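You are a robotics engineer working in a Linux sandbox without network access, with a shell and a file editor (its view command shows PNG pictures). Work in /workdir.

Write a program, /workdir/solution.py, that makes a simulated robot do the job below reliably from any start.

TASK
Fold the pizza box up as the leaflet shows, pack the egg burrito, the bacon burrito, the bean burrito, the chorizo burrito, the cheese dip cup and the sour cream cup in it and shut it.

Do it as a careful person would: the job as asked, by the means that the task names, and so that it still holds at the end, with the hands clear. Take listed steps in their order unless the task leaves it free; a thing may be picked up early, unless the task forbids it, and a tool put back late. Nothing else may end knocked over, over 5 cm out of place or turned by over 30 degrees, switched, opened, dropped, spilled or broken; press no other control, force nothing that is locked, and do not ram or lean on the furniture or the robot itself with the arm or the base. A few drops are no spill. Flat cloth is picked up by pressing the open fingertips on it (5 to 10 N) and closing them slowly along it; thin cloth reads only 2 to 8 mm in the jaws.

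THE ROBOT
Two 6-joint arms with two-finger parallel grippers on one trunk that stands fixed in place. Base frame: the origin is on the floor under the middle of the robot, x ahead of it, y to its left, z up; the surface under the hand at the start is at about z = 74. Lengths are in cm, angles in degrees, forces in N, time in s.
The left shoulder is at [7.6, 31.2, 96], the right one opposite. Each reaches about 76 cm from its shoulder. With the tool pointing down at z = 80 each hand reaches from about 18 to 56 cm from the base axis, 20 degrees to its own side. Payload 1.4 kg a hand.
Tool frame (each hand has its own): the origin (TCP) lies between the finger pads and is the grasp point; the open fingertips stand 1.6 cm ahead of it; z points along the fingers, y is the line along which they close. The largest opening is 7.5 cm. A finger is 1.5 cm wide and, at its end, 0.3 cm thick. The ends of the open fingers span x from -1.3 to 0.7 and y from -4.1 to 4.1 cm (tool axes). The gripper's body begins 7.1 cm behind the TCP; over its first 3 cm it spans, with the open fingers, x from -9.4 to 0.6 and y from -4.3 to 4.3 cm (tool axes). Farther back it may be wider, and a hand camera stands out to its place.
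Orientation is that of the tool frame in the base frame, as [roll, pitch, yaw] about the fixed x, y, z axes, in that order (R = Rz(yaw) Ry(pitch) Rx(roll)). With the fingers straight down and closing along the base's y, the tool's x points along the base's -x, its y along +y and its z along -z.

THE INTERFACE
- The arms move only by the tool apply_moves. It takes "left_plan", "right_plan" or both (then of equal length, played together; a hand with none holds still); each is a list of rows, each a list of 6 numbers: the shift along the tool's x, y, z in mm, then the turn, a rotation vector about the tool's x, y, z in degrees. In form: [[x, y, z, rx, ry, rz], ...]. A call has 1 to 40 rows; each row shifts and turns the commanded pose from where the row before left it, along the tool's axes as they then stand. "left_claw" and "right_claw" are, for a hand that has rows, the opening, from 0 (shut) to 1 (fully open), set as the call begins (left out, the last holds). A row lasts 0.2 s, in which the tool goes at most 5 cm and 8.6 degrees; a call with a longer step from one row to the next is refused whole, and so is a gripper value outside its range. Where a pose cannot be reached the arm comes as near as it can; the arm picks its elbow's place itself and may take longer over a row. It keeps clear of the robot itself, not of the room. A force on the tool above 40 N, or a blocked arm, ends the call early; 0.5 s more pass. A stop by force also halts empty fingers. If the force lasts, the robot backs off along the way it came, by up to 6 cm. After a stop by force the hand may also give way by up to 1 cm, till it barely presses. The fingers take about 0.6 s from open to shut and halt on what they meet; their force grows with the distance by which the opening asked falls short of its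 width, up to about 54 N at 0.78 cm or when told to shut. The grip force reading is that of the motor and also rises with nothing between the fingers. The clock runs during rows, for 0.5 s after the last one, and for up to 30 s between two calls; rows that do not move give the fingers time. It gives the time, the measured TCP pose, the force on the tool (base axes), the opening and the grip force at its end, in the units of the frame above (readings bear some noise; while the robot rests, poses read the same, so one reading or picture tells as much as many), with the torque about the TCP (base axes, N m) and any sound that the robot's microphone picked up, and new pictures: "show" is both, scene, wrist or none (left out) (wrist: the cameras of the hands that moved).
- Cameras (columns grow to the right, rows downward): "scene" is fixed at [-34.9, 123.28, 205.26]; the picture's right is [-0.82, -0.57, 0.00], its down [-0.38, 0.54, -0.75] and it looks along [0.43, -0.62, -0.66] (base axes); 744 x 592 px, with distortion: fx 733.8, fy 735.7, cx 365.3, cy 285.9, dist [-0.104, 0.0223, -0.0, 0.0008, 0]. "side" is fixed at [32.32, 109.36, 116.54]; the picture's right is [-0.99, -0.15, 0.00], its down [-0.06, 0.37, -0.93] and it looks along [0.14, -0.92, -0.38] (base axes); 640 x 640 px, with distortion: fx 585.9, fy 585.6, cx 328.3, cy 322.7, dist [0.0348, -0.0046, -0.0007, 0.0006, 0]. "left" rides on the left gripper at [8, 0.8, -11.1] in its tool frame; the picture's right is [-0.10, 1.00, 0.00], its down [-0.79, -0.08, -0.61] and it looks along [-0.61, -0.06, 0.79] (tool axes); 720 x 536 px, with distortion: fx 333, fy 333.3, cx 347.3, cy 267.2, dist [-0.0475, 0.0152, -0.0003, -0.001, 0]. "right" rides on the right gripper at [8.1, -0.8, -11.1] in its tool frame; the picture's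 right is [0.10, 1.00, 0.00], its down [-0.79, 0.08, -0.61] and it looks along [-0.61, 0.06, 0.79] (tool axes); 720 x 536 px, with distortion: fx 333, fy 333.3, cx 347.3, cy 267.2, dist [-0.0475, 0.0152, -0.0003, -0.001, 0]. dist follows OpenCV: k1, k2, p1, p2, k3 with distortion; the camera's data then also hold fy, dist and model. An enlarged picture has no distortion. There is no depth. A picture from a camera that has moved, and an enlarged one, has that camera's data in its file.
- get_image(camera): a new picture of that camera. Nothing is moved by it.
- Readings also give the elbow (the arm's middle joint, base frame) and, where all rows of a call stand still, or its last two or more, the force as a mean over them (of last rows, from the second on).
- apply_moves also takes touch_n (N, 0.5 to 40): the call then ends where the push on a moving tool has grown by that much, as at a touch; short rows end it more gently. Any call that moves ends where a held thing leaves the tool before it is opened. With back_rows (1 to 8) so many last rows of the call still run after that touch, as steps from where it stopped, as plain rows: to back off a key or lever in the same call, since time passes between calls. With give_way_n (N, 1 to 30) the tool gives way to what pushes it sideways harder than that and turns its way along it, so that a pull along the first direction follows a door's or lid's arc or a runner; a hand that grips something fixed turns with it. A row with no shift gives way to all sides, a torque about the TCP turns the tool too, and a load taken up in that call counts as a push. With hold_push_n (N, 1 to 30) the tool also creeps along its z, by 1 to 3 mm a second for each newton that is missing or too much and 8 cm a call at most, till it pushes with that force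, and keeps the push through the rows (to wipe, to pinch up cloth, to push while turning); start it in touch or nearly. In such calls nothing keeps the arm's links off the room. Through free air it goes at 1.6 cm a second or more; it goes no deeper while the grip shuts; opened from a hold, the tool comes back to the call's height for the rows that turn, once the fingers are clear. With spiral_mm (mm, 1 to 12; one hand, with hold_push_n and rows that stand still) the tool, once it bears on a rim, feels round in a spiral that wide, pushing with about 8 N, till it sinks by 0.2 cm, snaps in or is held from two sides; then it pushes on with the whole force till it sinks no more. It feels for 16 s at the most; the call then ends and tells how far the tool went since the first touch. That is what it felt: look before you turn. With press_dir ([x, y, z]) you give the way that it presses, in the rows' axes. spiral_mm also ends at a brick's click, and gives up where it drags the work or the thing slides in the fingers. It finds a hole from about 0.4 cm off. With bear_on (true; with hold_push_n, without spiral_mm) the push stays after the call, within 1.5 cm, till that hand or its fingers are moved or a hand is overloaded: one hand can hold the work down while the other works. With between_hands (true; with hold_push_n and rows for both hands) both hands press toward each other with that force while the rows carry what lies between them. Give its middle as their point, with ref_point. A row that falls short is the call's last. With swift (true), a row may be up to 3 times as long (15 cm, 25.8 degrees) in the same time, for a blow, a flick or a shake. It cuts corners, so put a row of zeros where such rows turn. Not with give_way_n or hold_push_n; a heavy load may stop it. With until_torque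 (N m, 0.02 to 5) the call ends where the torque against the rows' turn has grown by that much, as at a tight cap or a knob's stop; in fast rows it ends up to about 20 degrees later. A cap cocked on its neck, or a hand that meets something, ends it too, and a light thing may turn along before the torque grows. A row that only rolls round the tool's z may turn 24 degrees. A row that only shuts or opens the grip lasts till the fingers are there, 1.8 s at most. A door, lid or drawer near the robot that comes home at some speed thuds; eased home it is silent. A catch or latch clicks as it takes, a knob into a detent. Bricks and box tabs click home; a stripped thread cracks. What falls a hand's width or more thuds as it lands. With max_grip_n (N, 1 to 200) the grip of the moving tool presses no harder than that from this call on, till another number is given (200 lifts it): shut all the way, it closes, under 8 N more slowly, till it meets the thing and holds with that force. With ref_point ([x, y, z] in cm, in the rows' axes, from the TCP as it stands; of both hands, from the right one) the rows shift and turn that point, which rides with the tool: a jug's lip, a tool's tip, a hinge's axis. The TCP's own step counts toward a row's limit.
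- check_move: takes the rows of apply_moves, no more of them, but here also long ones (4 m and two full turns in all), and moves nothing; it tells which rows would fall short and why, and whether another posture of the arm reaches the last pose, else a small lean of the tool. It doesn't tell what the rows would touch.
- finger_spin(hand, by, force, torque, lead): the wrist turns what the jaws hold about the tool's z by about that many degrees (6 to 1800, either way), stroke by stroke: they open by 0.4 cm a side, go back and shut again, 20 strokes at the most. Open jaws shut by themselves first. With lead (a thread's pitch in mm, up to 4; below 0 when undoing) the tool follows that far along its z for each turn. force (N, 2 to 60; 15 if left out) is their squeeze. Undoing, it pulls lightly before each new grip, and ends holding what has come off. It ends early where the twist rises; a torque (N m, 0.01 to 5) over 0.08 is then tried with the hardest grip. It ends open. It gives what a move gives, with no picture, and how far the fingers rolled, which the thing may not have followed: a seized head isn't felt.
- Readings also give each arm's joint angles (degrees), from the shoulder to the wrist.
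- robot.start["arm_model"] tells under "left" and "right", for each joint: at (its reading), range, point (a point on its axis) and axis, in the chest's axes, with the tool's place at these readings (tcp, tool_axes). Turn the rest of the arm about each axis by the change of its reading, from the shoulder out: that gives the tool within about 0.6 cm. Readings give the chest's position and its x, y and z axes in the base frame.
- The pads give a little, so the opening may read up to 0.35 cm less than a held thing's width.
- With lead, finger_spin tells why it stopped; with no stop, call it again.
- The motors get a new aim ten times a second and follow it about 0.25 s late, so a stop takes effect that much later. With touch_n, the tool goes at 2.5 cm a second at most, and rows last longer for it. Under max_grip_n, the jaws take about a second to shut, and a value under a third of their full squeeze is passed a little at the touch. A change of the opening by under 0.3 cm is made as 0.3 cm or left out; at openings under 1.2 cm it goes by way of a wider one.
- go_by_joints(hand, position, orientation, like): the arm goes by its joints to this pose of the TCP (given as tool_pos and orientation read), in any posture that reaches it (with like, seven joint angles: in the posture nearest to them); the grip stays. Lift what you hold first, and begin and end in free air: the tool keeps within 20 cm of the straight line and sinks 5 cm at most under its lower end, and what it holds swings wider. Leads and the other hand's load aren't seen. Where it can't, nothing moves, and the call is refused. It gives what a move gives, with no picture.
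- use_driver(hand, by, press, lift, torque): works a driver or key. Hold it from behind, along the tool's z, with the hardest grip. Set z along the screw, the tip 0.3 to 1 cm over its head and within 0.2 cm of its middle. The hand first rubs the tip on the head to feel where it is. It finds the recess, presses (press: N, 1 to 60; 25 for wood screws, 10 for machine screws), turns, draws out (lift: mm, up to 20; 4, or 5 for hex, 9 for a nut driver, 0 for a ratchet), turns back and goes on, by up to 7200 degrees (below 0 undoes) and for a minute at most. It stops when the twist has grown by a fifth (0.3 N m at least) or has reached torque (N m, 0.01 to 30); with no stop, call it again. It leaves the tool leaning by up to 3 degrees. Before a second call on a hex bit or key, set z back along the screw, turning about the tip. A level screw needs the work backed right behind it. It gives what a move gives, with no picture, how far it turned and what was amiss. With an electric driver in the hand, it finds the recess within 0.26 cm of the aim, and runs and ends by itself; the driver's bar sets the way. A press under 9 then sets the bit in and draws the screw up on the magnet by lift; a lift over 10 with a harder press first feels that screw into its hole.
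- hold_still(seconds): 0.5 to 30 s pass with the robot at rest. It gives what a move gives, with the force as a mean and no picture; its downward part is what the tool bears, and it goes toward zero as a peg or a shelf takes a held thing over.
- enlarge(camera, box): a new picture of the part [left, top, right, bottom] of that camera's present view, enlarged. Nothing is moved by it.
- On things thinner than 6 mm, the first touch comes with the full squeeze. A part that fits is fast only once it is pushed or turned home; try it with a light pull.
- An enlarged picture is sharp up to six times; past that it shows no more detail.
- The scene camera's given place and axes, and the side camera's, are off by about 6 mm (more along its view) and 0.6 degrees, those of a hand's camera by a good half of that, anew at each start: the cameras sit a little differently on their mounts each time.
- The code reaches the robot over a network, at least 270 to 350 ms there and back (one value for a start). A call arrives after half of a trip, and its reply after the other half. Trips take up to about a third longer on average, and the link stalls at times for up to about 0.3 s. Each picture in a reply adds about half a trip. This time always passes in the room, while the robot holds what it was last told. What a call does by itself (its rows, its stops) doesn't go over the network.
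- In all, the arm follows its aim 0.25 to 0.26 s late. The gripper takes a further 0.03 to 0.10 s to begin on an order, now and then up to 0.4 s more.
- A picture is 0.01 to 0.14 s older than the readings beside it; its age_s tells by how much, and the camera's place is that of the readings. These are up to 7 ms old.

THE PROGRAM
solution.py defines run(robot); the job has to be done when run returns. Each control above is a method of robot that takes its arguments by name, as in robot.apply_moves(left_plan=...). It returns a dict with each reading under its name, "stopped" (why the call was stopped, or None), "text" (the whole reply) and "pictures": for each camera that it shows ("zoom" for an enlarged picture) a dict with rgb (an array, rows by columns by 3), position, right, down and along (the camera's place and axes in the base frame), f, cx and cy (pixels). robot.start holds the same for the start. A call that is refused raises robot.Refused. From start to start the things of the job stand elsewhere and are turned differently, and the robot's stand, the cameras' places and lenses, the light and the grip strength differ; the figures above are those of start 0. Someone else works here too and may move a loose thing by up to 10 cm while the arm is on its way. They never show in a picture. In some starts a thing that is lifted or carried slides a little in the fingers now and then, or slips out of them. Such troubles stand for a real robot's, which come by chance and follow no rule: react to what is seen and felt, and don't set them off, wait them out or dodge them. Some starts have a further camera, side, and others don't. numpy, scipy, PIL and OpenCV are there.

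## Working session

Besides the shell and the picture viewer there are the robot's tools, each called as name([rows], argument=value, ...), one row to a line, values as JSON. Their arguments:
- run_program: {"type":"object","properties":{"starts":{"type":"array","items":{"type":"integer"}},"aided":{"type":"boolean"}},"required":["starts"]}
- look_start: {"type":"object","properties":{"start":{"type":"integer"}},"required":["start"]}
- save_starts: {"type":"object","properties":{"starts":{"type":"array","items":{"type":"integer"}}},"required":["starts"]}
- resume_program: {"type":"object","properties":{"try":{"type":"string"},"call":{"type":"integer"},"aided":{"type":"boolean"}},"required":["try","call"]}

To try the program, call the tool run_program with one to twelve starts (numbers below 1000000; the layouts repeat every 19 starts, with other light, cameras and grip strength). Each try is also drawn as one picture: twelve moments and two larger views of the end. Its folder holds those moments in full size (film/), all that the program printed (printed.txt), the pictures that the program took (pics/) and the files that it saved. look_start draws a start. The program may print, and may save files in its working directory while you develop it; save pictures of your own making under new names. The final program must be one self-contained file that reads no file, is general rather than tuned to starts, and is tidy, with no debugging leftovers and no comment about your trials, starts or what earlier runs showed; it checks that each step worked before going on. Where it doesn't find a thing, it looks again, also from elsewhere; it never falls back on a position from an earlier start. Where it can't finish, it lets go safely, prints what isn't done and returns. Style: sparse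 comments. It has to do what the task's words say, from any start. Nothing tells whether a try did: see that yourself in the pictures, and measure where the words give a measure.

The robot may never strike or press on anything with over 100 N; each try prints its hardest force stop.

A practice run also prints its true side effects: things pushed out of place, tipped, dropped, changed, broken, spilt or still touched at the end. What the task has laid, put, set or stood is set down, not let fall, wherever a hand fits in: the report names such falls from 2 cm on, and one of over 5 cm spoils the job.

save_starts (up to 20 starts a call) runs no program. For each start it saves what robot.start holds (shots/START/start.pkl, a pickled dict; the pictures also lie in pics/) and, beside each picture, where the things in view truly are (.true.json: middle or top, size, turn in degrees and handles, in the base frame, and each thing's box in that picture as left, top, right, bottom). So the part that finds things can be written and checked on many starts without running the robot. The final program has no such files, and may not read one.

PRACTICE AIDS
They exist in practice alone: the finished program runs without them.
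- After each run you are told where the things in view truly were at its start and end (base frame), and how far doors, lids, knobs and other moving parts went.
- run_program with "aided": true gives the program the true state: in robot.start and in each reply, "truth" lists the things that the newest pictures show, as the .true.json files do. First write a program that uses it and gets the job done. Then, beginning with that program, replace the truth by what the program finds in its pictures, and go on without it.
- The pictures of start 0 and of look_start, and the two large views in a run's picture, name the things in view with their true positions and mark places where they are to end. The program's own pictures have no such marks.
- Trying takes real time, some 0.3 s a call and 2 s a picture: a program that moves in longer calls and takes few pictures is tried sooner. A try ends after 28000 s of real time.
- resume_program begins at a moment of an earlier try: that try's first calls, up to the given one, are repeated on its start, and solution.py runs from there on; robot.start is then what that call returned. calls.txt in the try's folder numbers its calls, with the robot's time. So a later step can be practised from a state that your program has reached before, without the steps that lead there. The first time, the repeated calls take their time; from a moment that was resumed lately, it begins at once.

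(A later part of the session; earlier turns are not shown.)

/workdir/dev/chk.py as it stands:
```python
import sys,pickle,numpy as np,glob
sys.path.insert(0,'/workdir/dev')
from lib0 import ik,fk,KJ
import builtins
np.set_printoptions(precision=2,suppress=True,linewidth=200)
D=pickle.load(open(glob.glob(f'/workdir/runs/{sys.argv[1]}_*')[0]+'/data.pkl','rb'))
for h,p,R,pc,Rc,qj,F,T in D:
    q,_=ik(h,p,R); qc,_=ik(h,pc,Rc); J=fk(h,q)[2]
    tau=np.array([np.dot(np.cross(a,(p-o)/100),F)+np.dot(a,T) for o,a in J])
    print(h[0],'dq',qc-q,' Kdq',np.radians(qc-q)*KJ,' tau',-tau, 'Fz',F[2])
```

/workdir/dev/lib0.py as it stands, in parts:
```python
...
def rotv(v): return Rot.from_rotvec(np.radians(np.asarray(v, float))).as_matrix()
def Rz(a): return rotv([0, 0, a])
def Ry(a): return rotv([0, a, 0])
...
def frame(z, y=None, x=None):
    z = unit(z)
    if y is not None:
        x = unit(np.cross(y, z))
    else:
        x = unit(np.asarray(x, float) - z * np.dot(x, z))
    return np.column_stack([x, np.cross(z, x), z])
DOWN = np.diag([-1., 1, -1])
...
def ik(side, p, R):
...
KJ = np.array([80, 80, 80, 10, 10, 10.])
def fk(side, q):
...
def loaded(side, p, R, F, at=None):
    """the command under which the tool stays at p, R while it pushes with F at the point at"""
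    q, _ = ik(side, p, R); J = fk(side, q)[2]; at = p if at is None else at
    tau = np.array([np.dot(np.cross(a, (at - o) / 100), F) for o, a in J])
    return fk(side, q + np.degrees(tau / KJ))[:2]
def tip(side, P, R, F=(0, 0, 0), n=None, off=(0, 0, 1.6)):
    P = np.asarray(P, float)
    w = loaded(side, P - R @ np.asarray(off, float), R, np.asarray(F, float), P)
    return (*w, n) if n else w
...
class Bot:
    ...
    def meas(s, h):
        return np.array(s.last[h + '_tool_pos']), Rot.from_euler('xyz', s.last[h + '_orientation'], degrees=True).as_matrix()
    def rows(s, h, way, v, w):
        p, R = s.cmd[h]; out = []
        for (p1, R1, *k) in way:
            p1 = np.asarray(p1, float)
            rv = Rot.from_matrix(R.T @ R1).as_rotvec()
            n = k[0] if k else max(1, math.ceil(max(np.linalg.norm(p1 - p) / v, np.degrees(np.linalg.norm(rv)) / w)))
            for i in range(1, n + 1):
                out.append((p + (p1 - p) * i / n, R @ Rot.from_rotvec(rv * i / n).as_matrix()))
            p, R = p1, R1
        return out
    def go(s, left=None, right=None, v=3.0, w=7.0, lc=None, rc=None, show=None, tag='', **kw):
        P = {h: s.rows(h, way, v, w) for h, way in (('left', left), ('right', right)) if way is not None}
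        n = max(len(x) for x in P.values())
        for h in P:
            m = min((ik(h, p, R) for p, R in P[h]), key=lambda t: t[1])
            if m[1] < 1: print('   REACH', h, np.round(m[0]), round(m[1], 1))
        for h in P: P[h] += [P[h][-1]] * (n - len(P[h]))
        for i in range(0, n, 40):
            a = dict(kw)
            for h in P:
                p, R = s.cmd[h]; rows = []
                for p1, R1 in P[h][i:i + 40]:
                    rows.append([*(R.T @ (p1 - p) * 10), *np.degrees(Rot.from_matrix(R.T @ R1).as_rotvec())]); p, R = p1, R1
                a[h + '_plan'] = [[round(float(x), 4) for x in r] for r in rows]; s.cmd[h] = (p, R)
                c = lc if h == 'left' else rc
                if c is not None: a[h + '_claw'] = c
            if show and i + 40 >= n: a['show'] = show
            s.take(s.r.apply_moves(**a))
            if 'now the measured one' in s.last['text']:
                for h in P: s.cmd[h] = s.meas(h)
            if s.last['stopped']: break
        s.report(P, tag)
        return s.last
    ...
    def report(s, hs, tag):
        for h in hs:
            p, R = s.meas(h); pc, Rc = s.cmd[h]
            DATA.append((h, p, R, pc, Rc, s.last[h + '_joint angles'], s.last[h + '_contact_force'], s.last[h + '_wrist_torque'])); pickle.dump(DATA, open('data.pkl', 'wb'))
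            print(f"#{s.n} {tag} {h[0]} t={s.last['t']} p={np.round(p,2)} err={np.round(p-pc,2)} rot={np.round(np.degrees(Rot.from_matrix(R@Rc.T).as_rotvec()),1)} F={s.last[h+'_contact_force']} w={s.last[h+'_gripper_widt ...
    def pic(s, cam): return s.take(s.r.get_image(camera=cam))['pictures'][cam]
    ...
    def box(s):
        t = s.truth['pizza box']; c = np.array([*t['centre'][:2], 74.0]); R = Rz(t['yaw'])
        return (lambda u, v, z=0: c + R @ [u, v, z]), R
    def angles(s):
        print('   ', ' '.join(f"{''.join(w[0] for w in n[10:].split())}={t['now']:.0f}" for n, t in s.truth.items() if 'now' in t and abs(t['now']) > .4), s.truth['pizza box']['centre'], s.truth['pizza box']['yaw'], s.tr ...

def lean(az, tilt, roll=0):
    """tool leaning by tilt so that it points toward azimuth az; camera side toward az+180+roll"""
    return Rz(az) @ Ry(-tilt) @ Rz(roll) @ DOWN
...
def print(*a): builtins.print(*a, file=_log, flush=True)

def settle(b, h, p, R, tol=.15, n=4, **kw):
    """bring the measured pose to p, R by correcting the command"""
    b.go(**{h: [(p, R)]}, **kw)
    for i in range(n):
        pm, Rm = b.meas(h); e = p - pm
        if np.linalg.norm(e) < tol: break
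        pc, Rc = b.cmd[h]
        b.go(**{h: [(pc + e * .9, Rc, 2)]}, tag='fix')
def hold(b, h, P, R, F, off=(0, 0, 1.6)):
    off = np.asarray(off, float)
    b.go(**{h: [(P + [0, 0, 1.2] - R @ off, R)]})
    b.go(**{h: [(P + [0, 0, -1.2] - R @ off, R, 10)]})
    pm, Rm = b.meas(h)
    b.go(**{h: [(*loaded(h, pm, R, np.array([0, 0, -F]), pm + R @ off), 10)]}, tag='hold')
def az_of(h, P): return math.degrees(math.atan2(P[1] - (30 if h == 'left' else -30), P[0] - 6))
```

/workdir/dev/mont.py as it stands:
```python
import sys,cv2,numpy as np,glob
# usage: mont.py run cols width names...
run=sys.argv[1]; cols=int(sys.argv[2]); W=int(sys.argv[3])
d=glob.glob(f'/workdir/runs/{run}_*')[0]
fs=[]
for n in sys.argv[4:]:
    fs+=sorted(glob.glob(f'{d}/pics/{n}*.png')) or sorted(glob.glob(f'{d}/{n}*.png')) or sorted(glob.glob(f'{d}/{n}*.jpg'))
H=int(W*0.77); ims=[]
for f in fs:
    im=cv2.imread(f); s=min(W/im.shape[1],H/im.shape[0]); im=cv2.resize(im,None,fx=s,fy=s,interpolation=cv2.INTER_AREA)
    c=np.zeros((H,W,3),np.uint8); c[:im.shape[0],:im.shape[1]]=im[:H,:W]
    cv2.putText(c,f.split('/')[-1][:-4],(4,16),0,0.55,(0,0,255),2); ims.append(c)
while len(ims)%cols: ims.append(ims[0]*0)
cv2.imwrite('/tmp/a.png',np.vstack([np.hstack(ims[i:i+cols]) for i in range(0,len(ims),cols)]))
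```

```bash
cd /workdir; cut -c1-190 runs/017_start4/log.txt; python dev/chk.py 017 | cut -c1-170
```

```text
   REACH right [ 30.  39.  79.  62.  90. 129.] -10.7
   TXT ['right hand out of reach, approached as far as the arm can: row 18 (row 18: joint 6 at its end (1 is at the shoulder); short by 0.9 cm and 2.0 degrees)']
#1  r t=4.3 p=[43.2  -7.75 87.08] err=[-0.9  -3.44  0.78] rot=[ 0.7 -0.5  7.3] F=[-3.5, -1.4, -0.7] w=7.5 g=0.1 T=[0.06, -0.03, 0.0]
   REACH right [ 30.  41.  82.  58.  90. 129.] -10.7
#2  r t=6.0 p=[43.48 -7.6  78.51] err=[-0.62 -3.29  1.41] rot=[ 0.6 -0.4  7.2] F=[0.7, 0.1, 2.0] w=7.5 g=0.0 T=[-0.02, 0.03, 0.0]
   REACH right [ 30.  47.  87.  45.  90. 129.] -10.7
#3  r t=8.8 p=[43.31 -7.63 76.22] err=[-0.79 -3.32  1.52] rot=[ 0.6 -0.3  7.2] F=[-0.6, -1.1, 2.5] w=7.5 g=0.0 T=[0.01, -0.02, 0.01]
   REACH right [ 29.  50.  89.  42.  90. 128.] -10.4
#4 hold r t=11.6 p=[ 42.96 -10.5   75.95] err=[ 3.17 -0.13  3.83] rot=[ 7.9 -7.2  7.7] F=[3.5, 5.1, 8.6] w=7.49 g=0.0 T=[0.06, -0.07, 0.03]
     [40.0, 0.5, 74.1] -10.0 0
   REACH right [ 26.  48.  99.  42.  93. 125.] -6.5
#6 F20 r t=14.0 p=[ 42.69 -13.    75.67] err=[4.47 0.84 4.61] rot=[10.4 -8.9  8. ] F=[1.1, 6.6, 15.8] w=7.49 g=0.0 T=[0.0, -0.39, -0.06]
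   REACH right [ 23.  49. 104.  41.  95. 122.] -3.7
#7 F25 r t=15.8 p=[ 42.65 -13.15  75.56] err=[5.7  1.56 5.51] rot=[ 12.9 -11.    7.6] F=[2.3, 7.1, 20.4] w=7.49 g=0.1 T=[-0.04, 0.16, 0.0]
   REACH right [ 23.  50. 105.  42.  96. 122.] -3.7
#8 F30 r t=17.6 p=[ 42.63 -13.16  75.49] err=[6.98 2.44 6.37] rot=[ 15.  -13.1   7.2] F=[3.4, 8.1, 23.2] w=7.49 g=0.1 T=[-0.06, 0.37, 0.04]
     [39.9, -1.6, 74.2] -10.0 0
   REACH right [ 23.  47. 104.  40.  94. 122.] -3.7
#10 F20 r t=20.0 p=[ 42.9  -13.04  75.78] err=[4.68 0.8  4.72] rot=[11.  -9.4  7.8] F=[1.3, 6.1, 14.7] w=7.49 g=0.1 T=[0.03, 0.0, 0.06]
   REACH right [ 23.  47. 104.  40.  94. 122.] -3.7
#11 c0.9 r t=21.0 p=[ 42.88 -13.14  75.79] err=[4.66 0.7  4.73] rot=[10.6 -9.2  7.9] F=[0.8, 5.9, 14.1] w=6.86 g=3.5 T=[0.05, -0.14, 0.04]
   REACH right [ 23.  47. 104.  40.  94. 122.] -3.7
#12 c0.8 r t=22.3 p=[ 42.92 -13.33  75.79] err=[4.7  0.51 4.73] rot=[10.5 -9.3  7.7] F=[0.6, 5.3, 15.1] w=5.99 g=1.3 T=[0.06, -0.16, 0.06]
   REACH right [ 23.  47. 104.  40.  94. 122.] -3.7
#13 c0.7 r t=23.5 p=[ 42.9  -13.47  75.81] err=[4.68 0.37 4.75] rot=[10.1 -9.2  7.6] F=[0.5, 5.2, 15.4] w=5.33 g=2.2 T=[0.1, -0.2, 0.08]
   REACH right [ 23.  47. 104.  40.  94. 122.] -3.7
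#14 c0.6 r t=24.7 p=[ 42.94 -13.63  75.78] err=[4.72 0.21 4.72] rot=[10.2 -9.2  7.7] F=[1.2, 4.7, 14.7] w=4.55 g=0.6 T=[0.05, -0.16, 0.0]
     [40.0, -1.8, 74.2] -10.0 0
   REACH right [ 21.  47. 105.  40.  94. 120.] -2.1
#16 Fx2 r t=26.7 p=[ 42.7  -16.35  75.66] err=[6.25 0.45 4.55] rot=[ 10.9 -12.1   8.1] F=[2.4, 6.3, 14.6] w=4.54 g=0.6 T=[0.02, -0.31, 0.11]
#17 Fx4 r t=28.1 p=[ 42.62 -16.43  75.65] err=[7.94 0.61 4.53] rot=[ 11.6 -15.4   7.1] F=[1.3, 4.7, 14.5] w=4.56 g=0.8 T=[0.21, -0.48, 0.16]
#18 Fx6 r t=29.6 p=[ 42.36 -16.65  75.59] err=[9.42 0.63 4.35] rot=[ 12.1 -18.5   6.3] F=[4.1, 6.5, 17.2] w=4.57 g=1.6 T=[0.18, -0.51, 0.12]
#19 Fx8 r t=31.0 p=[ 41.52 -17.39  75.64] err=[10.3   0.14  4.18] rot=[ 11.5 -20.3   5.3] F=[7.7, 5.6, 17.5] w=4.57 g=2.3 T=[0.16, -0.48, 0.12]
#20 Fx10 r t=32.4 p=[ 40.82 -17.85  75.68] err=[11.27 -0.07  3.9 ] rot=[ 11.3 -22.3   4.5] F=[6.6, 4.2, 18.9] w=4.57 g=1.5 T=[0.22, -0.6, 0.08]
#21 Fx12 r t=33.9 p=[ 38.98 -18.82  75.8 ] err=[11.06 -0.79  3.6 ] rot=[ 10.  -21.5   3.7] F=[7.7, 5.1, 21.5] w=4.57 g=2.0 T=[0.14, -0.64, 0.03]
     [36.6, -6.7, 74.2] -12.0 0
   REACH right [ 18.  39. 104.  38.  90. 117.] 0.7
#23  r t=37.8 p=[ 42.77 -17.61  85.59] err=[-0.17 -3.98 -0.19] rot=[-0.5  1.   7. ] F=[0.8, -1.5, -1.5] w=4.53 g=0.1 T=[0.02, -0.08, 0.04]
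     [36.6, -6.7, 74.2] -12.0 0
r dq [ 4.17  5.41 -7.18  2.45  0.44 11.47]  Kdq [  5.82   7.56 -10.03   0.43   0.08   2.  ]  tau [-0.26 -0.57 -1.3  -0.86  0.06  0.15] Fz -0.7
r dq [ 4.13  5.1  -5.86  1.3   0.39 11.32]  Kdq [ 5.76  7.12 -8.19  0.23  0.07  1.98]  tau [ 0.12  0.91  0.69  0.17  0.04 -0.03] Fz 2.0
r dq [ 4.08  5.47 -6.53  1.51  0.44 11.28]  Kdq [ 5.7   7.64 -9.12  0.26  0.08  1.97]  tau [ 0.27  0.85  0.2  -0.17 -0.02  0.03] Fz 2.5
r dq [ 4.08  6.42 -2.22  5.9   3.42 12.07]  Kdq [ 5.69  8.97 -3.09  1.03  0.6   2.11]  tau [-1.23  4.53  4.02  1.51  0.95 -0.13] Fz 8.6
r dq [ 4.2   6.71  0.04  5.66  5.45 12.68]  Kdq [5.86 9.37 0.05 0.99 0.95 2.21]  tau [-2.17  7.04  4.95  1.41  1.56 -0.1 ] Fz 15.8
r dq [ 4.51  8.15  0.37  6.85  6.81 12.89]  Kdq [ 6.3  11.38  0.52  1.2   1.19  2.25]  tau [-2.21  8.5   5.87  1.26  1.94 -0.11] Fz 20.4
r dq [ 4.47  9.5   1.11  7.6   7.79 12.86]  Kdq [ 6.25 13.26  1.56  1.33  1.36  2.24]  tau [-2.43  9.64  6.79  1.43  2.21 -0.12] Fz 23.2
r dq [ 4.58  6.9  -0.18  6.29  5.99 12.94]  Kdq [ 6.39  9.63 -0.25  1.1   1.05  2.26]  tau [-2.09  6.28  4.38  1.06  1.6  -0.  ] Fz 14.7
r dq [ 4.56  6.89 -0.03  5.92  5.64 12.93]  Kdq [ 6.37  9.62 -0.04  1.03  0.99  2.26]  tau [-2.08  6.07  4.17  1.04  1.53  0.  ] Fz 14.1
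r dq [ 4.8   6.94 -0.1   5.91  5.55 12.97]  Kdq [ 6.7   9.69 -0.14  1.03  0.97  2.26]  tau [-1.92  6.39  4.24  0.99  1.49  0.03] Fz 15.1
r dq [ 4.82  7.04 -0.13  5.71  5.17 12.9 ]  Kdq [ 6.73  9.83 -0.18  1.    0.9   2.25]  tau [-1.92  6.52  4.3   1.01  1.51  0.05] Fz 15.4
r dq [ 5.11  7.01 -0.19  5.83  5.27 13.29]  Kdq [ 7.14  9.79 -0.27  1.02  0.92  2.32]  tau [-1.54  6.29  4.29  1.06  1.33 -0.06] Fz 14.7
r dq [ 5.21  6.24  1.91  6.83  5.55 13.97]  Kdq [7.27 8.72 2.67 1.19 0.97 2.44]  tau [-2.09  6.46  4.77  1.39  1.57  0.01] Fz 14.6
r dq [ 5.52  6.49  2.57  9.26  4.86 13.45]  Kdq [7.7  9.07 3.59 1.62 0.85 2.35]  tau [-1.7   6.32  4.35  1.23  1.49  0.12] Fz 14.5
r dq [ 5.91  6.85  2.91 11.66  4.03 13.12]  Kdq [8.25 9.57 4.07 2.03 0.7  2.29]  tau [-1.94  7.92  6.14  1.99  1.77 -0.04] Fz 17.2
r dq [ 6.53  7.53  3.19 12.2   2.42 12.62]  Kdq [ 9.12 10.51  4.45  2.13  0.42  2.2 ]  tau [-1.14  8.48  7.35  2.59  1.47 -0.18] Fz 17.5
r dq [ 6.99  8.01  3.61 13.19  1.23 12.2 ]  Kdq [ 9.76 11.18  5.04  2.3   0.22  2.13]  tau [-0.74  8.67  7.04  2.24  1.36 -0.14] Fz 18.9
r dq [ 7.6   8.43  4.1  11.19 -0.53 11.69]  Kdq [10.61 11.77  5.72  1.95 -0.09  2.04]  tau [-0.85  9.4   7.6   2.11  1.46 -0.17] Fz 21.5
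r dq [ 5.88  0.46 -1.07 -0.41 -0.36 12.87]  Kdq [ 8.21  0.64 -1.5  -0.07 -0.06  2.25]  tau [ 0.61 -0.42 -0.12  0.18 -0.33  0.  ] Fz -1.5
```

```bash
cd /workdir; cut -c1-150 runs/013_start0/log.txt | head -32; cat runs/016_start5/calls.txt | head -12
```

```text
#1  l t=3.6 p=[32.74 14.24 88.04] err=[-0.26  0.24  0.04] rot=[-0.1  0.3  0.5] F=[-3.9, 3.0, -1.3] w=7.5 g=0.1 T=[-0.03, 0.08, 0.04]
#2  l t=5.2 p=[33.55 13.86 77.19] err=[ 0.28 -0.14  0.29] rot=[-0.8 -0.2  0.1] F=[0.5, 0.8, 1.6] w=7.5 g=0.2 T=[0.02, 0.08, -0.04]
#3  l t=9.3 p=[33.52 13.92 75.63] err=[ 0.25 -0.08  3.23] rot=[0.1 0.1 0.1] F=[-1.9, 1.1, 26.1] w=7.5 g=0.1 T=[-0.17, 0.99, 0.03]
#4  l t=15.5 p=[33.06 13.96 75.63] err=[-0.16 -0.04  3.22] rot=[1.3 0.4 0.4] F=[-4.6, -0.9, 24.4] w=6.37 g=12.8 T=[-0.17, 0.06, 0.04]
#5  l t=16.7 p=[33.12 13.94 75.66] err=[-0.28 -0.06  3.06] rot=[ 2.1 -1.   0.4] F=[-8.6, -0.1, 20.7] w=6.34 g=12.3 T=[-0.1, -0.66, -0.07]
#6  l t=17.9 p=[33.22 13.93 75.84] err=[-0.27 -0.07  3.17] rot=[ 2.1 -0.6  0.2] F=[-8.1, -0.9, 20.6] w=6.34 g=15.3 T=[-0.12, -0.7, -0.11]
#7  l t=19.2 p=[33.41 13.96 76.11] err=[-0.24 -0.04  3.35] rot=[ 2.1 -0.4 -0. ] F=[-6.6, -2.6, 20.4] w=6.3 g=13.6 T=[-0.1, -0.85, -0.15]
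#8  l t=21.1 p=[33.31 13.99 76.4 ] err=[-0.53 -0.01  3.55] rot=[1.9 0.8 0.4] F=[-5.0, -1.4, 15.4] w=5.58 g=7.0 T=[-0.07, -0.55, -0.24]
#9  l t=22.4 p=[33.27 13.98 76.46] err=[-0.3  -0.02  3.77] rot=[2.1 0.3 0.6] F=[-4.1, -1.1, 17.9] w=5.18 g=10.4 T=[-0.09, -0.7, -0.08]
#10  l t=23.6 p=[33.44 13.99 76.64] err=[-0.33 -0.01  3.96] rot=[2.4 0.5 0.4] F=[-3.4, 0.4, 18.1] w=5.1 g=15.4 T=[-0.12, -0.61, -0.08]
#11  l t=24.9 p=[33.69 14.03 76.8 ] err=[-0.3   0.03  4.15] rot=[2.2 1.  0.3] F=[-2.5, -0.2, 16.9] w=5.09 g=15.2 T=[-0.11, -0.55, -0.14]
#12  l t=26.1 p=[33.94 14.05 76.93] err=[-0.28  0.05  4.33] rot=[1.9 1.1 0.3] F=[-2.0, -1.3, 15.0] w=5.07 g=14.5 T=[-0.06, -0.51, -0.14]
#13  l t=27.4 p=[34.21 14.05 77.04] err=[-0.26  0.05  4.51] rot=[2.  1.2 0. ] F=[-1.2, -0.2, 14.7] w=5.06 g=14.0 T=[-0.13, -0.5, -0.14]
    ls=41 [45.7, 11.3, 74.1] 0.0 0
#15  l t=30.6 p=[32.11 14.07 75.94] err=[-0.09  0.07  1.54] rot=[1.2 0.8 0.3] F=[-1.8, -1.4, 9.3] w=6.43 g=0.1 T=[-0.06, -0.2, -0.03]
    ls=15 [45.7, 11.3, 74.1] 0.0 0
#17  l t=32.9 p=[32.73 14.08 75.86] err=[-0.38  0.08  2.38] rot=[ 1.6 -0.2  0.4] F=[-6.8, 0.4, 17.3] w=5.14 g=12.6 T=[-0.05, -0.44, 0.04]
    ls=16 [45.7, 11.3, 74.1] 0.0 0
#18  l t=35.6 p=[34.27 14.15 77.15] err=[-0.35  0.15  3.67] rot=[ 1.7  1.4 -0.6] F=[-4.6, 2.7, 12.8] w=5.02 g=8.3 T=[-0.28, -0.46, -0.05]
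    ls=54 [45.7, 11.3, 74.1] 0.0 0
#20  l t=38.9 p=[32.42 14.11 75.9 ] err=[-0.03  0.11  1.5 ] rot=[1.4 0.8 0.2] F=[-0.2, -1.4, 9.4] w=6.0 g=0.1 T=[-0.04, -0.18, -0.04]
    ls=23 [45.7, 11.3, 74.1] 0.0 0
#22  l t=41.5 p=[34.63 14.22 75.96] err=[-0.73  0.22  2.06] rot=[1.8 0.7 0.7] F=[-5.2, -1.7, 13.4] w=4.91 g=13.6 T=[0.04, -0.37, 0.09]
    ls=26 [47.4, 11.6, 74.1] 2.0 0
#24  l t=44.1 p=[35.26 14.26 76.8 ] err=[-0.6   0.26  2.95] rot=[1.8 1.  0.3] F=[-6.2, 1.4, 13.3] w=4.46 g=12.8 T=[-0.05, -0.43, -0.03]
    ls=46 [47.4, 11.6, 74.1] 2.0 0
#26  l t=46.8 p=[34.56 14.29 76.66] err=[-0.74  0.29  0.76] rot=[1.1 2.3 0.6] F=[1.2, -2.9, 3.8] w=3.7 g=7.6 T=[0.0, -0.06, 0.02]
    ls=33 [47.6, 11.6, 74.1] 1.0 0
#27  l t=49.5 p=[34.96 14.12 85.08] err=[-0.34  0.12 -0.82] rot=[0.4 1.1 0.1] F=[-0.1, 0.6, -2.3] w=3.76 g=0.0 T=[-0.02, -0.01, 0.0]
    ls=25 [48.3, 11.6, 74.2] 2.0 0
    ls=25 [48.3, 11.6, 74.2] 2.0 0
1 4.0 s apply_moves
2 5.6 s apply_moves
3 7.0 s apply_moves
4 8.3 s apply_moves
5 9.5 s apply_moves
6 10.7 s apply_moves
7 13.5 s apply_moves
8 15.5 s apply_moves
9 17.2 s apply_moves
10 18.6 s apply_moves
11 19.8 s apply_moves
12 20.1 s get_image
```

```bash
cd /workdir; python - <<'E'
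s=open('dev/lib0.py').read()
s=s.replace("""            if m[1] < 1: print('   REACH', h, np.round(m[0]), round(m[1], 1))""","""            if m[1] < 0: raise RuntimeError(f'REACH {h} {np.round(m[0])} {m[1]:.1f} {tag}')""")
a=s.index("            print(f\"#{s.n}"); e=s.index("\n",a)
s=s[:a]+"""            print(f"#{s.n} {tag} {h[0]} t={s.last['t']} p={np.round(p,2)} err={np.round(p-pc,1)} rot={np.round(np.degrees(Rot.from_matrix(R@Rc.T).as_rotvec()),0)} F={np.round(s.force(h),1)} Fr={s.last[h+'_contact_force'][2]} w={s.last[h+'_gripper_width']} g={s.last[h+'_gripper_force']}")
    def force(s, h):
        p, R = s.meas(h); q, _ = ik(h, p, R); qc, _ = ik(h, *s.cmd[h]); at = p + 1.6 * R[:, 2]
        A = np.array([[*np.cross(a, (at - o) / 100), a @ R[:, 0]] for o, a in fk(h, q)[2]])
        w = 1 / np.array([.4, .7, 1., .1, .1, .07])
        A = np.vstack([A * w[:, None], [0, 0, 0, 1 / (.01 + .05 * s.last[h + '_gripper_width'])]])
        return np.linalg.lstsq(A, np.append(np.radians(qc - q) * KJ * w, 0), rcond=None)[0]"""+s[e:]
s+='''
def best(h, p, Rs): return max(Rs, key=lambda R: ik(h, p, R)[1])
np.set_printoptions(suppress=True)
'''
open('dev/lib0.py','w').write(s)
E
cat > solution.py <<'E'
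import sys; sys.path.insert(0,'/workdir/dev')
from lib0 import *
def p1(b,h,C,n,rk,F=24,G=14,gap=.8,rmax=48):
    """C point on the crease, n outward direction, rk flap width"""
    up=np.array([0,0,1.]); t=np.cross(n,up)
    R0=best(h,C+[0,0,2],[frame(-up,y=n),frame(-up,y=-n)]); s=np.sign(R0[:,1]@n)
    def pose(d,w,rho,F):
        R=rotv(t*rho)@R0
        P=C+n*d; p=P-R@[0,-s*w/2,1.6]
        return loaded(h,p,R,-F*up,P)
    d0=rk+gap-7.5
    p,R=pose(d0,7.5,-4,0)
    b.go(**{h:[(p+[0,0,12],R)],h[0]+'c':1})
    settle(b,h,p+[0,0,1.2],R,show='wrist',tol=.25)
    d=b.cmd[h][0]-b.meas(h)[0]; d[2]=0
    b.go(**{h:[(p+d+[0,0,-1],R,10)]},show='wrist')
    b.go(**{h:[(*pose(d0,7.5,-4,F),10)]},show='wrist')
    b.go(**{h:[(*pose(d0,7.5-gap,-4,F),2)],h[0]+'c':0},max_grip_n=G,show='wrist'); b.angles()
    for i,r in enumerate(range(0,rmax+1,4)):
        w=b.last[h+'_gripper_width']
        b.go(**{h:[(*pose(rk-w-.3,w,r,F),2)],h[0]+'c':0},max_grip_n=G+.3+i*.1,tag=f'r{r}')
        if i%3==0: b.pic(h); b.angles()
    b.go(**{h:[(*pose(-.3,6.5,rmax,10),2),(*pose(-.3,6.5,0,5),7)],h[0]+'c':6.5/7.5},show='wrist'); b.angles()
    p,R=b.cmd[h]; b.go(**{h:[(p+[0,0,12],R)],h[0]+'c':1},show='both'); b.angles()
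def run(robot):
    b=Bot(robot); W,B=b.box()
    p1(b,'right',W(10.15,-8,.3),B[:,0],5.55)
E
```

```text
(no output)
```

run_program(starts=[5], aided=true)

```text
start 5: the program crashed; ended at 0 s after 0 calls; force stops 0; side effects: none; picture: runs/018_start5/film.png
truly, at the start (base frame, cm): pizza box middle [36.9, -4.1, 74.1], turned 5.0 degrees; egg burrito middle [29.9, -45.0, 75.8], turned -155.0 degrees; pizza box inside top [36.9, -4.0, 74.3], turned 5.0 degrees; bacon burrito middle [24.2, -33.4, 75.8], turned 7.0 degrees; bean burrito middle [41.0, -36.3, 75.8], turned -84.0 degrees; chorizo burrito middle [52.3, -29.5, 75.8], turned 122.0 degrees; cheese dip cup middle [56.1, 22.3, 75.7], turned 148.0 degrees; sour cream cup middle [54.5, 46.3, 75.7], turned 77.0 degrees; pizza box lid flap middle [33.5, 34.5, 74.1], turned to 0.0 degrees (shut 90.0, open 0.0); pizza box lid middle [34.6, 22.1, 74.1], turned to 0.0 degrees (shut 90.0, open 0.0); pizza box right lid wing middle [46.4, 23.5, 74.1], turned to 0.0 degrees (shut 90.0, open 0.0); pizza box left lid wing middle [22.7, 21.4, 74.1], turned to 0.0 degrees (shut 90.0, open 0.0); peg tin middle [33.0, -94.0, 76.2], turned -90.0 degrees; pizza box back wall middle [35.7, 9.3, 74.1], turned to -0.0 degrees (shut 90.0, open 0.0); pizza box right back ear middle [48.6, 10.2, 74.1], turned to 0.0 degrees (shut 90.0, open 0.0); pizza box inner wall middle [38.7, -23.6, 74.1], turned to -0.0 degrees (shut 90.0, open 0.0)
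truly, at the end (base frame, cm): pizza box middle [36.9, -4.1, 74.1], turned 5.0 degrees; egg burrito middle [29.9, -45.0, 75.8], turned -155.0 degrees; pizza box inside top [36.9, -4.0, 74.3], turned 5.0 degrees; bacon burrito middle [24.2, -33.4, 75.8], turned 7.0 degrees; bean burrito middle [41.0, -36.3, 75.8], turned -84.0 degrees; chorizo burrito middle [52.3, -29.5, 75.8], turned 122.0 degrees; cheese dip cup middle [56.1, 22.3, 75.7], turned 148.0 degrees; sour cream cup middle [54.5, 46.3, 75.7], turned 77.0 degrees; pizza box lid flap middle [33.5, 34.5, 74.1], turned to 0.0 degrees (shut 90.0, open 0.0); pizza box lid middle [34.6, 22.1, 74.1], turned to 0.0 degrees (shut 90.0, open 0.0); pizza box right lid wing middle [46.4, 23.5, 74.1], turned to 0.0 degrees (shut 90.0, open 0.0); pizza box left lid wing middle [22.7, 21.4, 74.1], turned to 0.0 degrees (shut 90.0, open 0.0); peg tin middle [33.0, -94.0, 76.2], turned -90.0 degrees; pizza box back wall middle [35.7, 9.3, 74.1], turned to -0.0 degrees (shut 90.0, open 0.0); pizza box right back ear middle [48.6, 10.2, 74.1], turned to 0.0 degrees (shut 90.0, open 0.0); pizza box inner wall middle [38.7, -23.6, 74.1], turned to -0.0 degrees (shut 90.0, open 0.0)
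truly, parts that move: pizza box lid flap turns from 90 (shut) to 0 (open) degrees: 0 at the start, 0 to 0 on the way, 0 at the end; pizza box lid turns from 90 (shut) to 0 (open) degrees: 0 at the start, 0 to 0 on the way, 0 at the end; pizza box right lid wing turns from 90 (shut) to 0 (open) degrees: 0 at the start, 0 to 0 on the way, 0 at the end; pizza box left lid wing turns from 90 (shut) to 0 (open) degrees: 0 at the start, 0 to 0 on the way, 0 at the end; pizza box back wall turns from 90 (shut) to 0 (open) degrees: -0 at the start, -0 to -0 on the way, -0 at the end; pizza box right back ear turns from 90 (shut) to 0 (open) degrees: 0 at the start, 0 to 0 on the way, 0 at the end; pizza box inner wall turns from 90 (shut) to 0 (open) degrees: -0 at the start, -0 to -0 on the way, -0 at the end
Traceback (most recent call last):
  File "solution.py", line 27, in run
    p1(b,'right',W(10.15,-8,.3),B[:,0],5.55)
    ~~^^^^^^^^^^^^^^^^^^^^^^^^^^^^^^^^^^^^^^
  File "solution.py", line 13, in p1
    b.go(**{h:[(p+[0,0,12],R)],h[0]+'c':1})
    ~~~~^^^^^^^^^^^^^^^^^^^^^^^^^^^^^^^^^^^
  File "/workdir/dev/lib0.py", line 87, in go
    if m[1] < 0: raise RuntimeError(f'REACH {h} {np.round(m[0])} {m[1]:.1f} {tag}')
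                 ^^^^^^^^^^^^^^^^^^^^^^^^^^^^^^^^^^^^^^^^^^^^^^^^^^^^^^^^^^^^^^^^^^
RuntimeError: REACH right [ 28.  72.  14.  97.  88. -68.] -9.5
```

```bash
cd /workdir; cut -c1-190 runs/018_start5/log.txt; python dev/mont.py 018 4 400 '*right'
```

```text
(no output)
```

```bash
cd /workdir; cat > dev/dry.py <<'E'
import sys,pickle,json,glob,os,runpy,numpy as np
from scipy.spatial.transform import Rotation as Rot
os.makedirs('/tmp/dry',exist_ok=True); os.chdir('/tmp/dry')
n=sys.argv[1]
class Mock:
    Refused=Exception
    def __init__(s):
        s.start=pickle.load(open(f'/workdir/shots/{n}/start.pkl','rb')); T={}
        for f in glob.glob(f'/workdir/shots/{n}/pics/*.true.json'):
            j=json.load(open(f)); j=j['things'] if isinstance(j,dict) and 'things' in j else j
            for t in j: T[t['name']]=t
        s.start['truth']=list(T.values()); s.r=dict(s.start); s.r['text']=''; s.r['stopped']=None
    def apply_moves(s,**k):
        s.r=dict(s.r)
        for h in('left','right'):
            p=np.array(s.r[h+'_tool_pos']); R=Rot.from_euler('xyz',s.r[h+'_orientation'],degrees=True).as_matrix()
            for r in k.get(h+'_plan',[]):
                assert np.linalg.norm(r[:3])<=50 and np.linalg.norm(r[3:])<=8.6,('step',h,r)
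                p=p+R@np.array(r[:3])/10; R=R@Rot.from_rotvec(r[3:],degrees=True).as_matrix()
            s.r[h+'_tool_pos']=list(p); s.r[h+'_orientation']=list(Rot.from_matrix(R).as_euler('xyz',degrees=True))
            if h+'_claw' in k: s.r[h+'_gripper_width']=k[h+'_claw']*7.5 or (5.3 if 'max_grip_n' in k else 0)
        return s.r
    def get_image(s,camera): return dict(s.r,pictures={camera:s.start['pictures'].get(camera,s.start['pictures']['scene'])})
    def enlarge(s,camera,box): return dict(s.r,pictures={'zoom':None})
    def hold_still(s,seconds): return s.r
runpy.run_path('/workdir/solution.py')['run'](Mock()); print('dry ok')
E
python - <<'E'
import sys; sys.path.insert(0,'/workdir/dev')
import os; os.chdir('/tmp')
from lib0 import ik,lean,Rz,DOWN
import numpy as np
for tilt in (0,10,20,30):
  print('tilt',tilt,[ (r,max([z for z in range(70,130) if ik('right',np.array([6+r,-30,z]),lean(0,tilt,90))[1]>2] or [0])) for r in (30,35,40,44,48,50,52,56,60)])
E
sed -i 's/    b.go(\*\*{h:\[(p+\[0,0,12\],R)\],h\[0\]+.c.:1})/    Rl=Rz(az_of(h,p))@Ry(-20)@Rz(-az_of(h,p))@R; b.go(**{h:[(p+[0,0,12],Rl)],h[0]+"c":1})/; s/b.go(\*\*{h:\[(p+\[0,0,12\],R)\],h\[0\]+.c.:1},show/b.go(**{h:[(p+[0,0,12],Rl)],h[0]+"c":1},show/' solution.py; python dev/dry.py 5 2>&1 | tail -2
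```

```text
tilt 0 [(30, 102), (35, 101), (40, 99), (44, 96), (48, 91), (50, 88), (52, 81), (56, 0), (60, 0)]
tilt 10 [(30, 107), (35, 106), (40, 105), (44, 103), (48, 99), (50, 97), (52, 94), (56, 82), (60, 0)]
tilt 20 [(30, 112), (35, 112), (40, 110), (44, 109), (48, 106), (50, 105), (52, 102), (56, 95), (60, 84)]
tilt 30 [(30, 117), (35, 117), (40, 116), (44, 115), (48, 113), (50, 111), (52, 109), (56, 104), (60, 97)]
           ^^^^^^^^^^^^^^^^^^^^^^^^^^^^^^^^^^^^^^^^^^^^^^^^^^^^^^^^
AssertionError: ('step', 'right', [-9.2974, -45.6814, -16.5379, 8.7191, -0.9694, 1.0931])
```

```bash
cd /workdir; python - <<'E'
s=open('dev/lib0.py').read()
s=s.replace("            for i in range(1, n + 1):\n                out.append","            n = max(n, math.ceil(np.linalg.norm(p1 - p) / 4.5), math.ceil(np.degrees(np.linalg.norm(rv)) / 8))\n            for i in range(1, n + 1):\n                out.append")
open('dev/lib0.py','w').write(s)
E
python dev/dry.py 5 2>&1 | tail -2
```

```text
dry ok
```

run_program(starts=[5], aided=true)

```text
start 5: the program ran to its end; ended at 42 s after 27 calls; force stops 0; side effects: none; picture: runs/019_start5/film.png
truly, at the start (base frame, cm): pizza box middle [36.9, -4.1, 74.1], turned 5.0 degrees; egg burrito middle [29.9, -45.0, 75.8], turned -155.0 degrees; pizza box inside top [36.9, -4.0, 74.3], turned 5.0 degrees; bacon burrito middle [24.2, -33.4, 75.8], turned 7.0 degrees; bean burrito middle [41.0, -36.3, 75.8], turned -84.0 degrees; chorizo burrito middle [52.3, -29.5, 75.8], turned 122.0 degrees; cheese dip cup middle [56.1, 22.3, 75.7], turned 148.0 degrees; sour cream cup middle [54.5, 46.3, 75.7], turned 77.0 degrees; pizza box lid flap middle [33.5, 34.5, 74.1], turned to 0.0 degrees (shut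 90.0, open 0.0); pizza box lid middle [34.6, 22.1, 74.1], turned to 0.0 degrees (shut 90.0, open 0.0); pizza box right lid wing middle [46.4, 23.5, 74.1], turned to 0.0 degrees (shut 90.0, open 0.0); pizza box left lid wing middle [22.7, 21.4, 74.1], turned to 0.0 degrees (shut 90.0, open 0.0); peg tin middle [33.0, -94.0, 76.2], turned -90.0 degrees; pizza box back wall middle [35.7, 9.3, 74.1], turned to -0.0 degrees (shut 90.0, open 0.0); pizza box right back ear middle [48.6, 10.2, 74.1], turned to 0.0 degrees (shut 90.0, open 0.0); pizza box inner wall middle [38.7, -23.6, 74.1], turned to -0.0 degrees (shut 90.0, open 0.0)
truly, at the end (base frame, cm): pizza box middle [36.7, -4.1, 74.2], turned 4.0 degrees; egg burrito middle [29.9, -45.0, 75.8], turned -155.0 degrees; pizza box inside top [36.6, -4.0, 74.3], turned 4.0 degrees; bacon burrito middle [24.2, -33.4, 75.8], turned 7.0 degrees; bean burrito middle [41.0, -36.3, 75.8], turned -84.0 degrees; chorizo burrito middle [52.9, -29.7, 75.8], turned 116.0 degrees; cheese dip cup middle [56.1, 22.3, 75.7], turned 148.0 degrees; sour cream cup middle [54.5, 46.3, 75.7], turned 77.0 degrees; pizza box right front ear middle [50.4, -16.5, 74.2], turned to 0.2 degrees (shut 90.0, open 0.0); pizza box right side middle [49.5, -3.3, 74.2], turned to 0.1 degrees (shut 90.0, open 0.0); pizza box front wall middle [37.5, -17.5, 74.2], turned to 0.1 degrees (shut 90.0, open 0.0); pizza box wall top middle [37.7, -20.6, 74.2], turned to -0.1 degrees (shut 90.0, open 0.0); pizza box inner wall middle [37.9, -23.7, 74.2], turned to -0.1 degrees (shut 90.0, open 0.0); pizza box right back ear middle [48.7, 9.9, 74.2], turned to 0.5 degrees (shut 90.0, open 0.0); pizza box lid flap middle [34.1, 34.5, 74.2], turned to 0.0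 degrees (shut 90.0, open 0.0); pizza box leaflet middle [74.6, 0.3, 87.3], turned -93.0 degrees
truly, parts that move: pizza box lid flap turns from 90 (shut) to 0 (open) degrees: 0 at the start, 0 to 0 on the way, 0 at the end; pizza box lid turns from 90 (shut) to 0 (open) degrees: 0 at the start, 0 to 0 on the way, 0 at the end; pizza box right lid wing turns from 90 (shut) to 0 (open) degrees: 0 at the start, 0 to 0 on the way, 0 at the end; pizza box left lid wing turns from 90 (shut) to 0 (open) degrees: 0 at the start, 0 to 0 on the way, 0 at the end; pizza box back wall turns from 90 (shut) to 0 (open) degrees: -0 at the start, -0 to 0.1 on the way, 0 at the end; pizza box right back ear turns from 90 (shut) to 0 (open) degrees: 0 at the start, 0 to 0.5 on the way, 0.5 at the end; pizza box inner wall turns from 90 (shut) to 0 (open) degrees: -0 at the start, -0.1 to -0 on the way, -0.1 at the end; pizza box right front ear turns from 90 (shut) to 0 (open) degrees: -0 at the start, -0 to 0.2 on the way, 0.2 at the end
```

```bash
cd /workdir; cut -c1-190 runs/019_start5/log.txt; python dev/mont.py 019 4 400 '*right'
```

```text
#1  r t=4.4 p=[ 50.3  -11.21  88.03] err=[-0.1 -0.3  0.4] rot=[ 0.  0. -1.] F=[ 0.8  0.2 -1.2 -0. ] Fr=0.1 w=7.5 g=0.1
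#2  r t=6.1 p=[ 50.74 -10.98  77.24] err=[ 0.3 -0.   0.4] rot=[-0. -1. -0.] F=[-0.1  0.1 -1.  -0. ] Fr=1.9 w=7.5 g=0.1
#3 fix r t=7.5 p=[ 50.19 -11.18  76.6 ] err=[ 0.1 -0.3  0.1] rot=[-0. -0. -0.] F=[-0.4  0.4 -0.3  0.1] Fr=0.2 w=7.5 g=0.2
#4 fix r t=8.7 p=[ 50.49 -10.94  76.85] err=[ 0.2 -0.2  0.2] rot=[-0. -1.  0.] F=[-0.7  0.1 -0.6  0.1] Fr=-0.3 w=7.5 g=0.0
#5  r t=11.5 p=[ 50.64 -10.78  76.01] err=[ 0.4 -0.1  1.4] rot=[-0. -1.  0.] F=[-0.5  0.1 -3.7  0.3] Fr=2.7 w=7.5 g=0.0
#6  r t=14.5 p=[ 50.55 -10.89  75.8 ] err=[ 1.3 -0.3  7.9] rot=[-2. -3. -0.] F=[  1.7   0.1 -24.3   0.4] Fr=24.1 w=7.5 g=0.1
#7  r t=16.1 p=[ 49.97 -10.87  75.77] err=[ 1.4 -0.2  7.7] rot=[-2. -3. -0.] F=[  2.2   0.2 -23.9   0.3] Fr=23.9 w=6.33 g=13.1
     [37.0, -4.1, 74.1] 5.0 0
#8 r0 r t=19.7 p=[ 48.37 -11.14  75.8 ] err=[ 1.2 -0.   7.3] rot=[-2. -2. -1.] F=[  3.5  -0.1 -24.2   0. ] Fr=24.3 w=2.4 g=4.6
     [37.3, -4.1, 74.2] 5.0 0
#10 r4 r t=21.5 p=[ 48.27 -11.32  75.82] err=[1.9 0.4 7.9] rot=[-2. -4. -0.] F=[  3.1  -0.7 -26.    0. ] Fr=26.3 w=1.02 g=7.2
#11 r8 r t=22.7 p=[ 48.18 -11.37  75.65] err=[2.9 0.9 8. ] rot=[-0. -6. -0.] F=[  3.1  -1.  -26.7   0. ] Fr=27.6 w=0.0 g=10.6
#12 r12 r t=23.9 p=[ 48.02 -11.44  75.51] err=[3.8 1.4 8.2] rot=[ 0. -8.  0.] F=[  3.4  -1.3 -28.2   0. ] Fr=28.8 w=0.0 g=10.8
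     [37.3, -4.1, 74.2] 5.0 0
#14 r16 r t=25.7 p=[ 47.89 -11.51  75.36] err=[4.7 1.8 8.2] rot=[  0. -10.   0.] F=[  4.2  -1.3 -29.    0. ] Fr=29.9 w=0.0 g=10.6
#15 r20 r t=26.9 p=[ 47.66 -11.62  74.89] err=[5.5 2.1 8. ] rot=[  1. -12.   1.] F=[  4.6  -1.4 -28.9   0. ] Fr=28.7 w=0.0 g=10.3
#16 r24 r t=28.1 p=[ 47.55 -11.69  74.67] err=[6.3 2.5 8.1] rot=[  1. -13.   1.] F=[  5.5  -1.5 -29.7   0. ] Fr=31.8 w=0.0 g=10.7
     [37.3, -4.1, 74.2] 5.0 0
#18 r28 r t=29.8 p=[ 47.49 -11.71  74.54] err=[7.1 3.  8.3] rot=[  1. -15.   1.] F=[  7.   -1.5 -30.9   0. ] Fr=34.2 w=0.0 g=10.6
#19 r32 r t=31.0 p=[ 47.42 -11.74  74.37] err=[7.7 3.4 8.6] rot=[  2. -17.   1.] F=[  8.5  -1.7 -32.2   0. ] Fr=35.2 w=0.0 g=10.3
#20 r36 r t=32.2 p=[ 47.4  -11.76  74.22] err=[8.2 3.8 9. ] rot=[  2. -19.   0.] F=[ 10.4  -1.9 -33.5   0. ] Fr=35.6 w=0.0 g=10.1
     [37.3, -4.1, 74.2] 5.0 0
#22 r40 r t=33.9 p=[ 48.32 -11.75  73.86] err=[9.5 4.1 9.2] rot=[  3. -23.   0.] F=[  7.9  -1.4 -29.9   0. ] Fr=30.7 w=0.0 g=10.7
#23 r44 r t=35.1 p=[ 48.45 -11.71  73.74] err=[9.9 4.5 9.6] rot=[  4. -24.  -0.] F=[  9.4  -1.3 -30.    0. ] Fr=31.4 w=0.0 g=10.4
#24 r48 r t=36.3 p=[ 49.04 -11.61  73.42] err=[10.6  4.9  9.9] rot=[  5. -26.  -1.] F=[  6.5  -1.1 -27.    0. ] Fr=28.1 w=0.0 g=10.4
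     [39.1, -4.2, 74.2] 7.0 0
#26  r t=39.6 p=[ 50.87 -11.1   76.07] err=[ 0.7 -0.2  1.8] rot=[-2. -2.  0.] F=[ 1.   0.7 -5.4 -0.1] Fr=3.6 w=6.51 g=0.0
    rbe=0 [36.8, -4.2, 74.1] 4.0 0
#27  r t=41.4 p=[ 50.48 -10.97  85.9 ] err=[ 0.3 -0.1 -0.4] rot=[-1.  1. -0.] F=[-0.7  0.6  2.3  0.1] Fr=-1.0 w=7.5 g=0.0
    rbe=0 [36.7, -4.1, 74.2] 4.0 0
```

View /tmp/a.png

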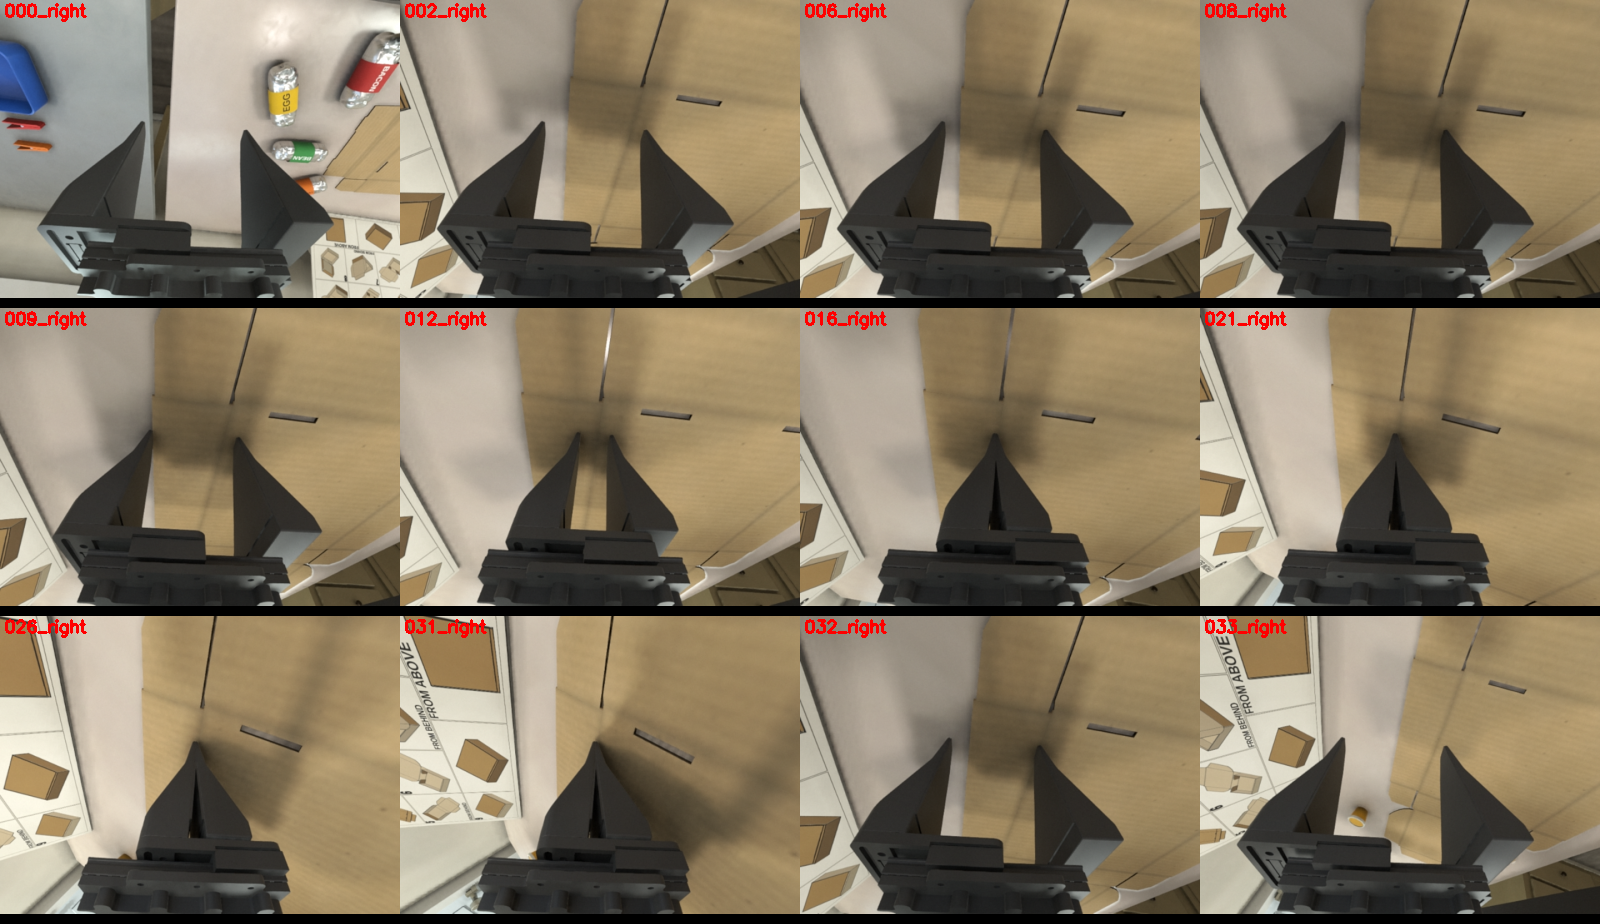

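```bash
cd /workdir; cat > solution.py <<'E'
import sys; sys.path.insert(0,'/workdir/dev')
from lib0 import *
up=np.array([0,0,1.])
def hover(h,p,R,z=12,a=20): return p+[0,0,z],Rz(az_of(h,p))@Ry(-a)@Rz(-az_of(h,p))@R
def hook(b,h,C,n,rk,Fc,name,rho=-6,amax=30):
    t=np.cross(n,up)
    R0=best(h,C+[0,0,2],[frame(-up,y=n),frame(-up,y=-n)]); s=np.sign(R0[:,1]@n); R=rotv(t*rho)@R0
    off=[0,s*3.75,1.6]
    E=C+n*rk-[0,0,.3]
    b.go(**{h:[tip(h,E+n*1.0+up*2,R,off=off)],h[0]+'c':1})
    b.go(**{h:[tip(h,E+n*1.0,R,-4*up,8,off)]})
    b.go(**{h:[tip(h,E,R,-3*up-n*3,4,off),tip(h,E,R,-2*up-n*Fc,6,off)]},tag=f'push{Fc}',show='wrist')
    pm,Rm=b.meas(h); E=pm+Rm@off; C=E-n*rk
    for a in (0,4,8,13,19,26,35,45,60,75,90):
        if a>amax: break
        d=rotv(t*a)@n; m=rotv(t*a)@up
        M=min(a,10+.345*a)*.15
        b.go(**{h:[tip(h,C+d*rk,R,-d*Fc*(1 if a<30 else max(0,(75-a)/45))+m*M,3,off)]},tag=f'a{a}',show='wrist')
        now=b.truth[name]['now']; print('     now',now)
        if a>=13 and now<a/3: break
    return now
def run(robot):
    b=Bot(robot); W,B=b.box()
    Rh=best('left',W(-2,-5,2),[B@Rz(90)@DOWN,B@Rz(-90)@DOWN]); P=W(-2,-5,.3)
    b.go(left=[hover('left',P,Rh)],right=[hover('right',W(13,-5,2),B@Rz(90)@DOWN)],lc=0)
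    hold(b,'left',P,Rh,22); b.pic('left'); b.angles()
    for Fc in (4,7,10):
        W,B=b.box()
        now=hook(b,'right',W(10.15,-5,.3),B[:,0],5.55,Fc,'pizza box right side',amax=90); b.angles()
        p,R=b.meas('right'); b.go(right=[(p+[0,0,1],R,6)]); b.pic('right'); b.angles()
        if now>30: break
E
python dev/dry.py 5 2>&1 | tail -2
```

```text
                 ^^^^^^^^^^^^^^^^^^^^^^^^^^^^^^^^^^^^^^^^^^^^^^^^^^^^^^^^^^^^^^^^^^
RuntimeError: REACH right [ 30.  83.  14.  88.  87. -65.] -0.2 
```

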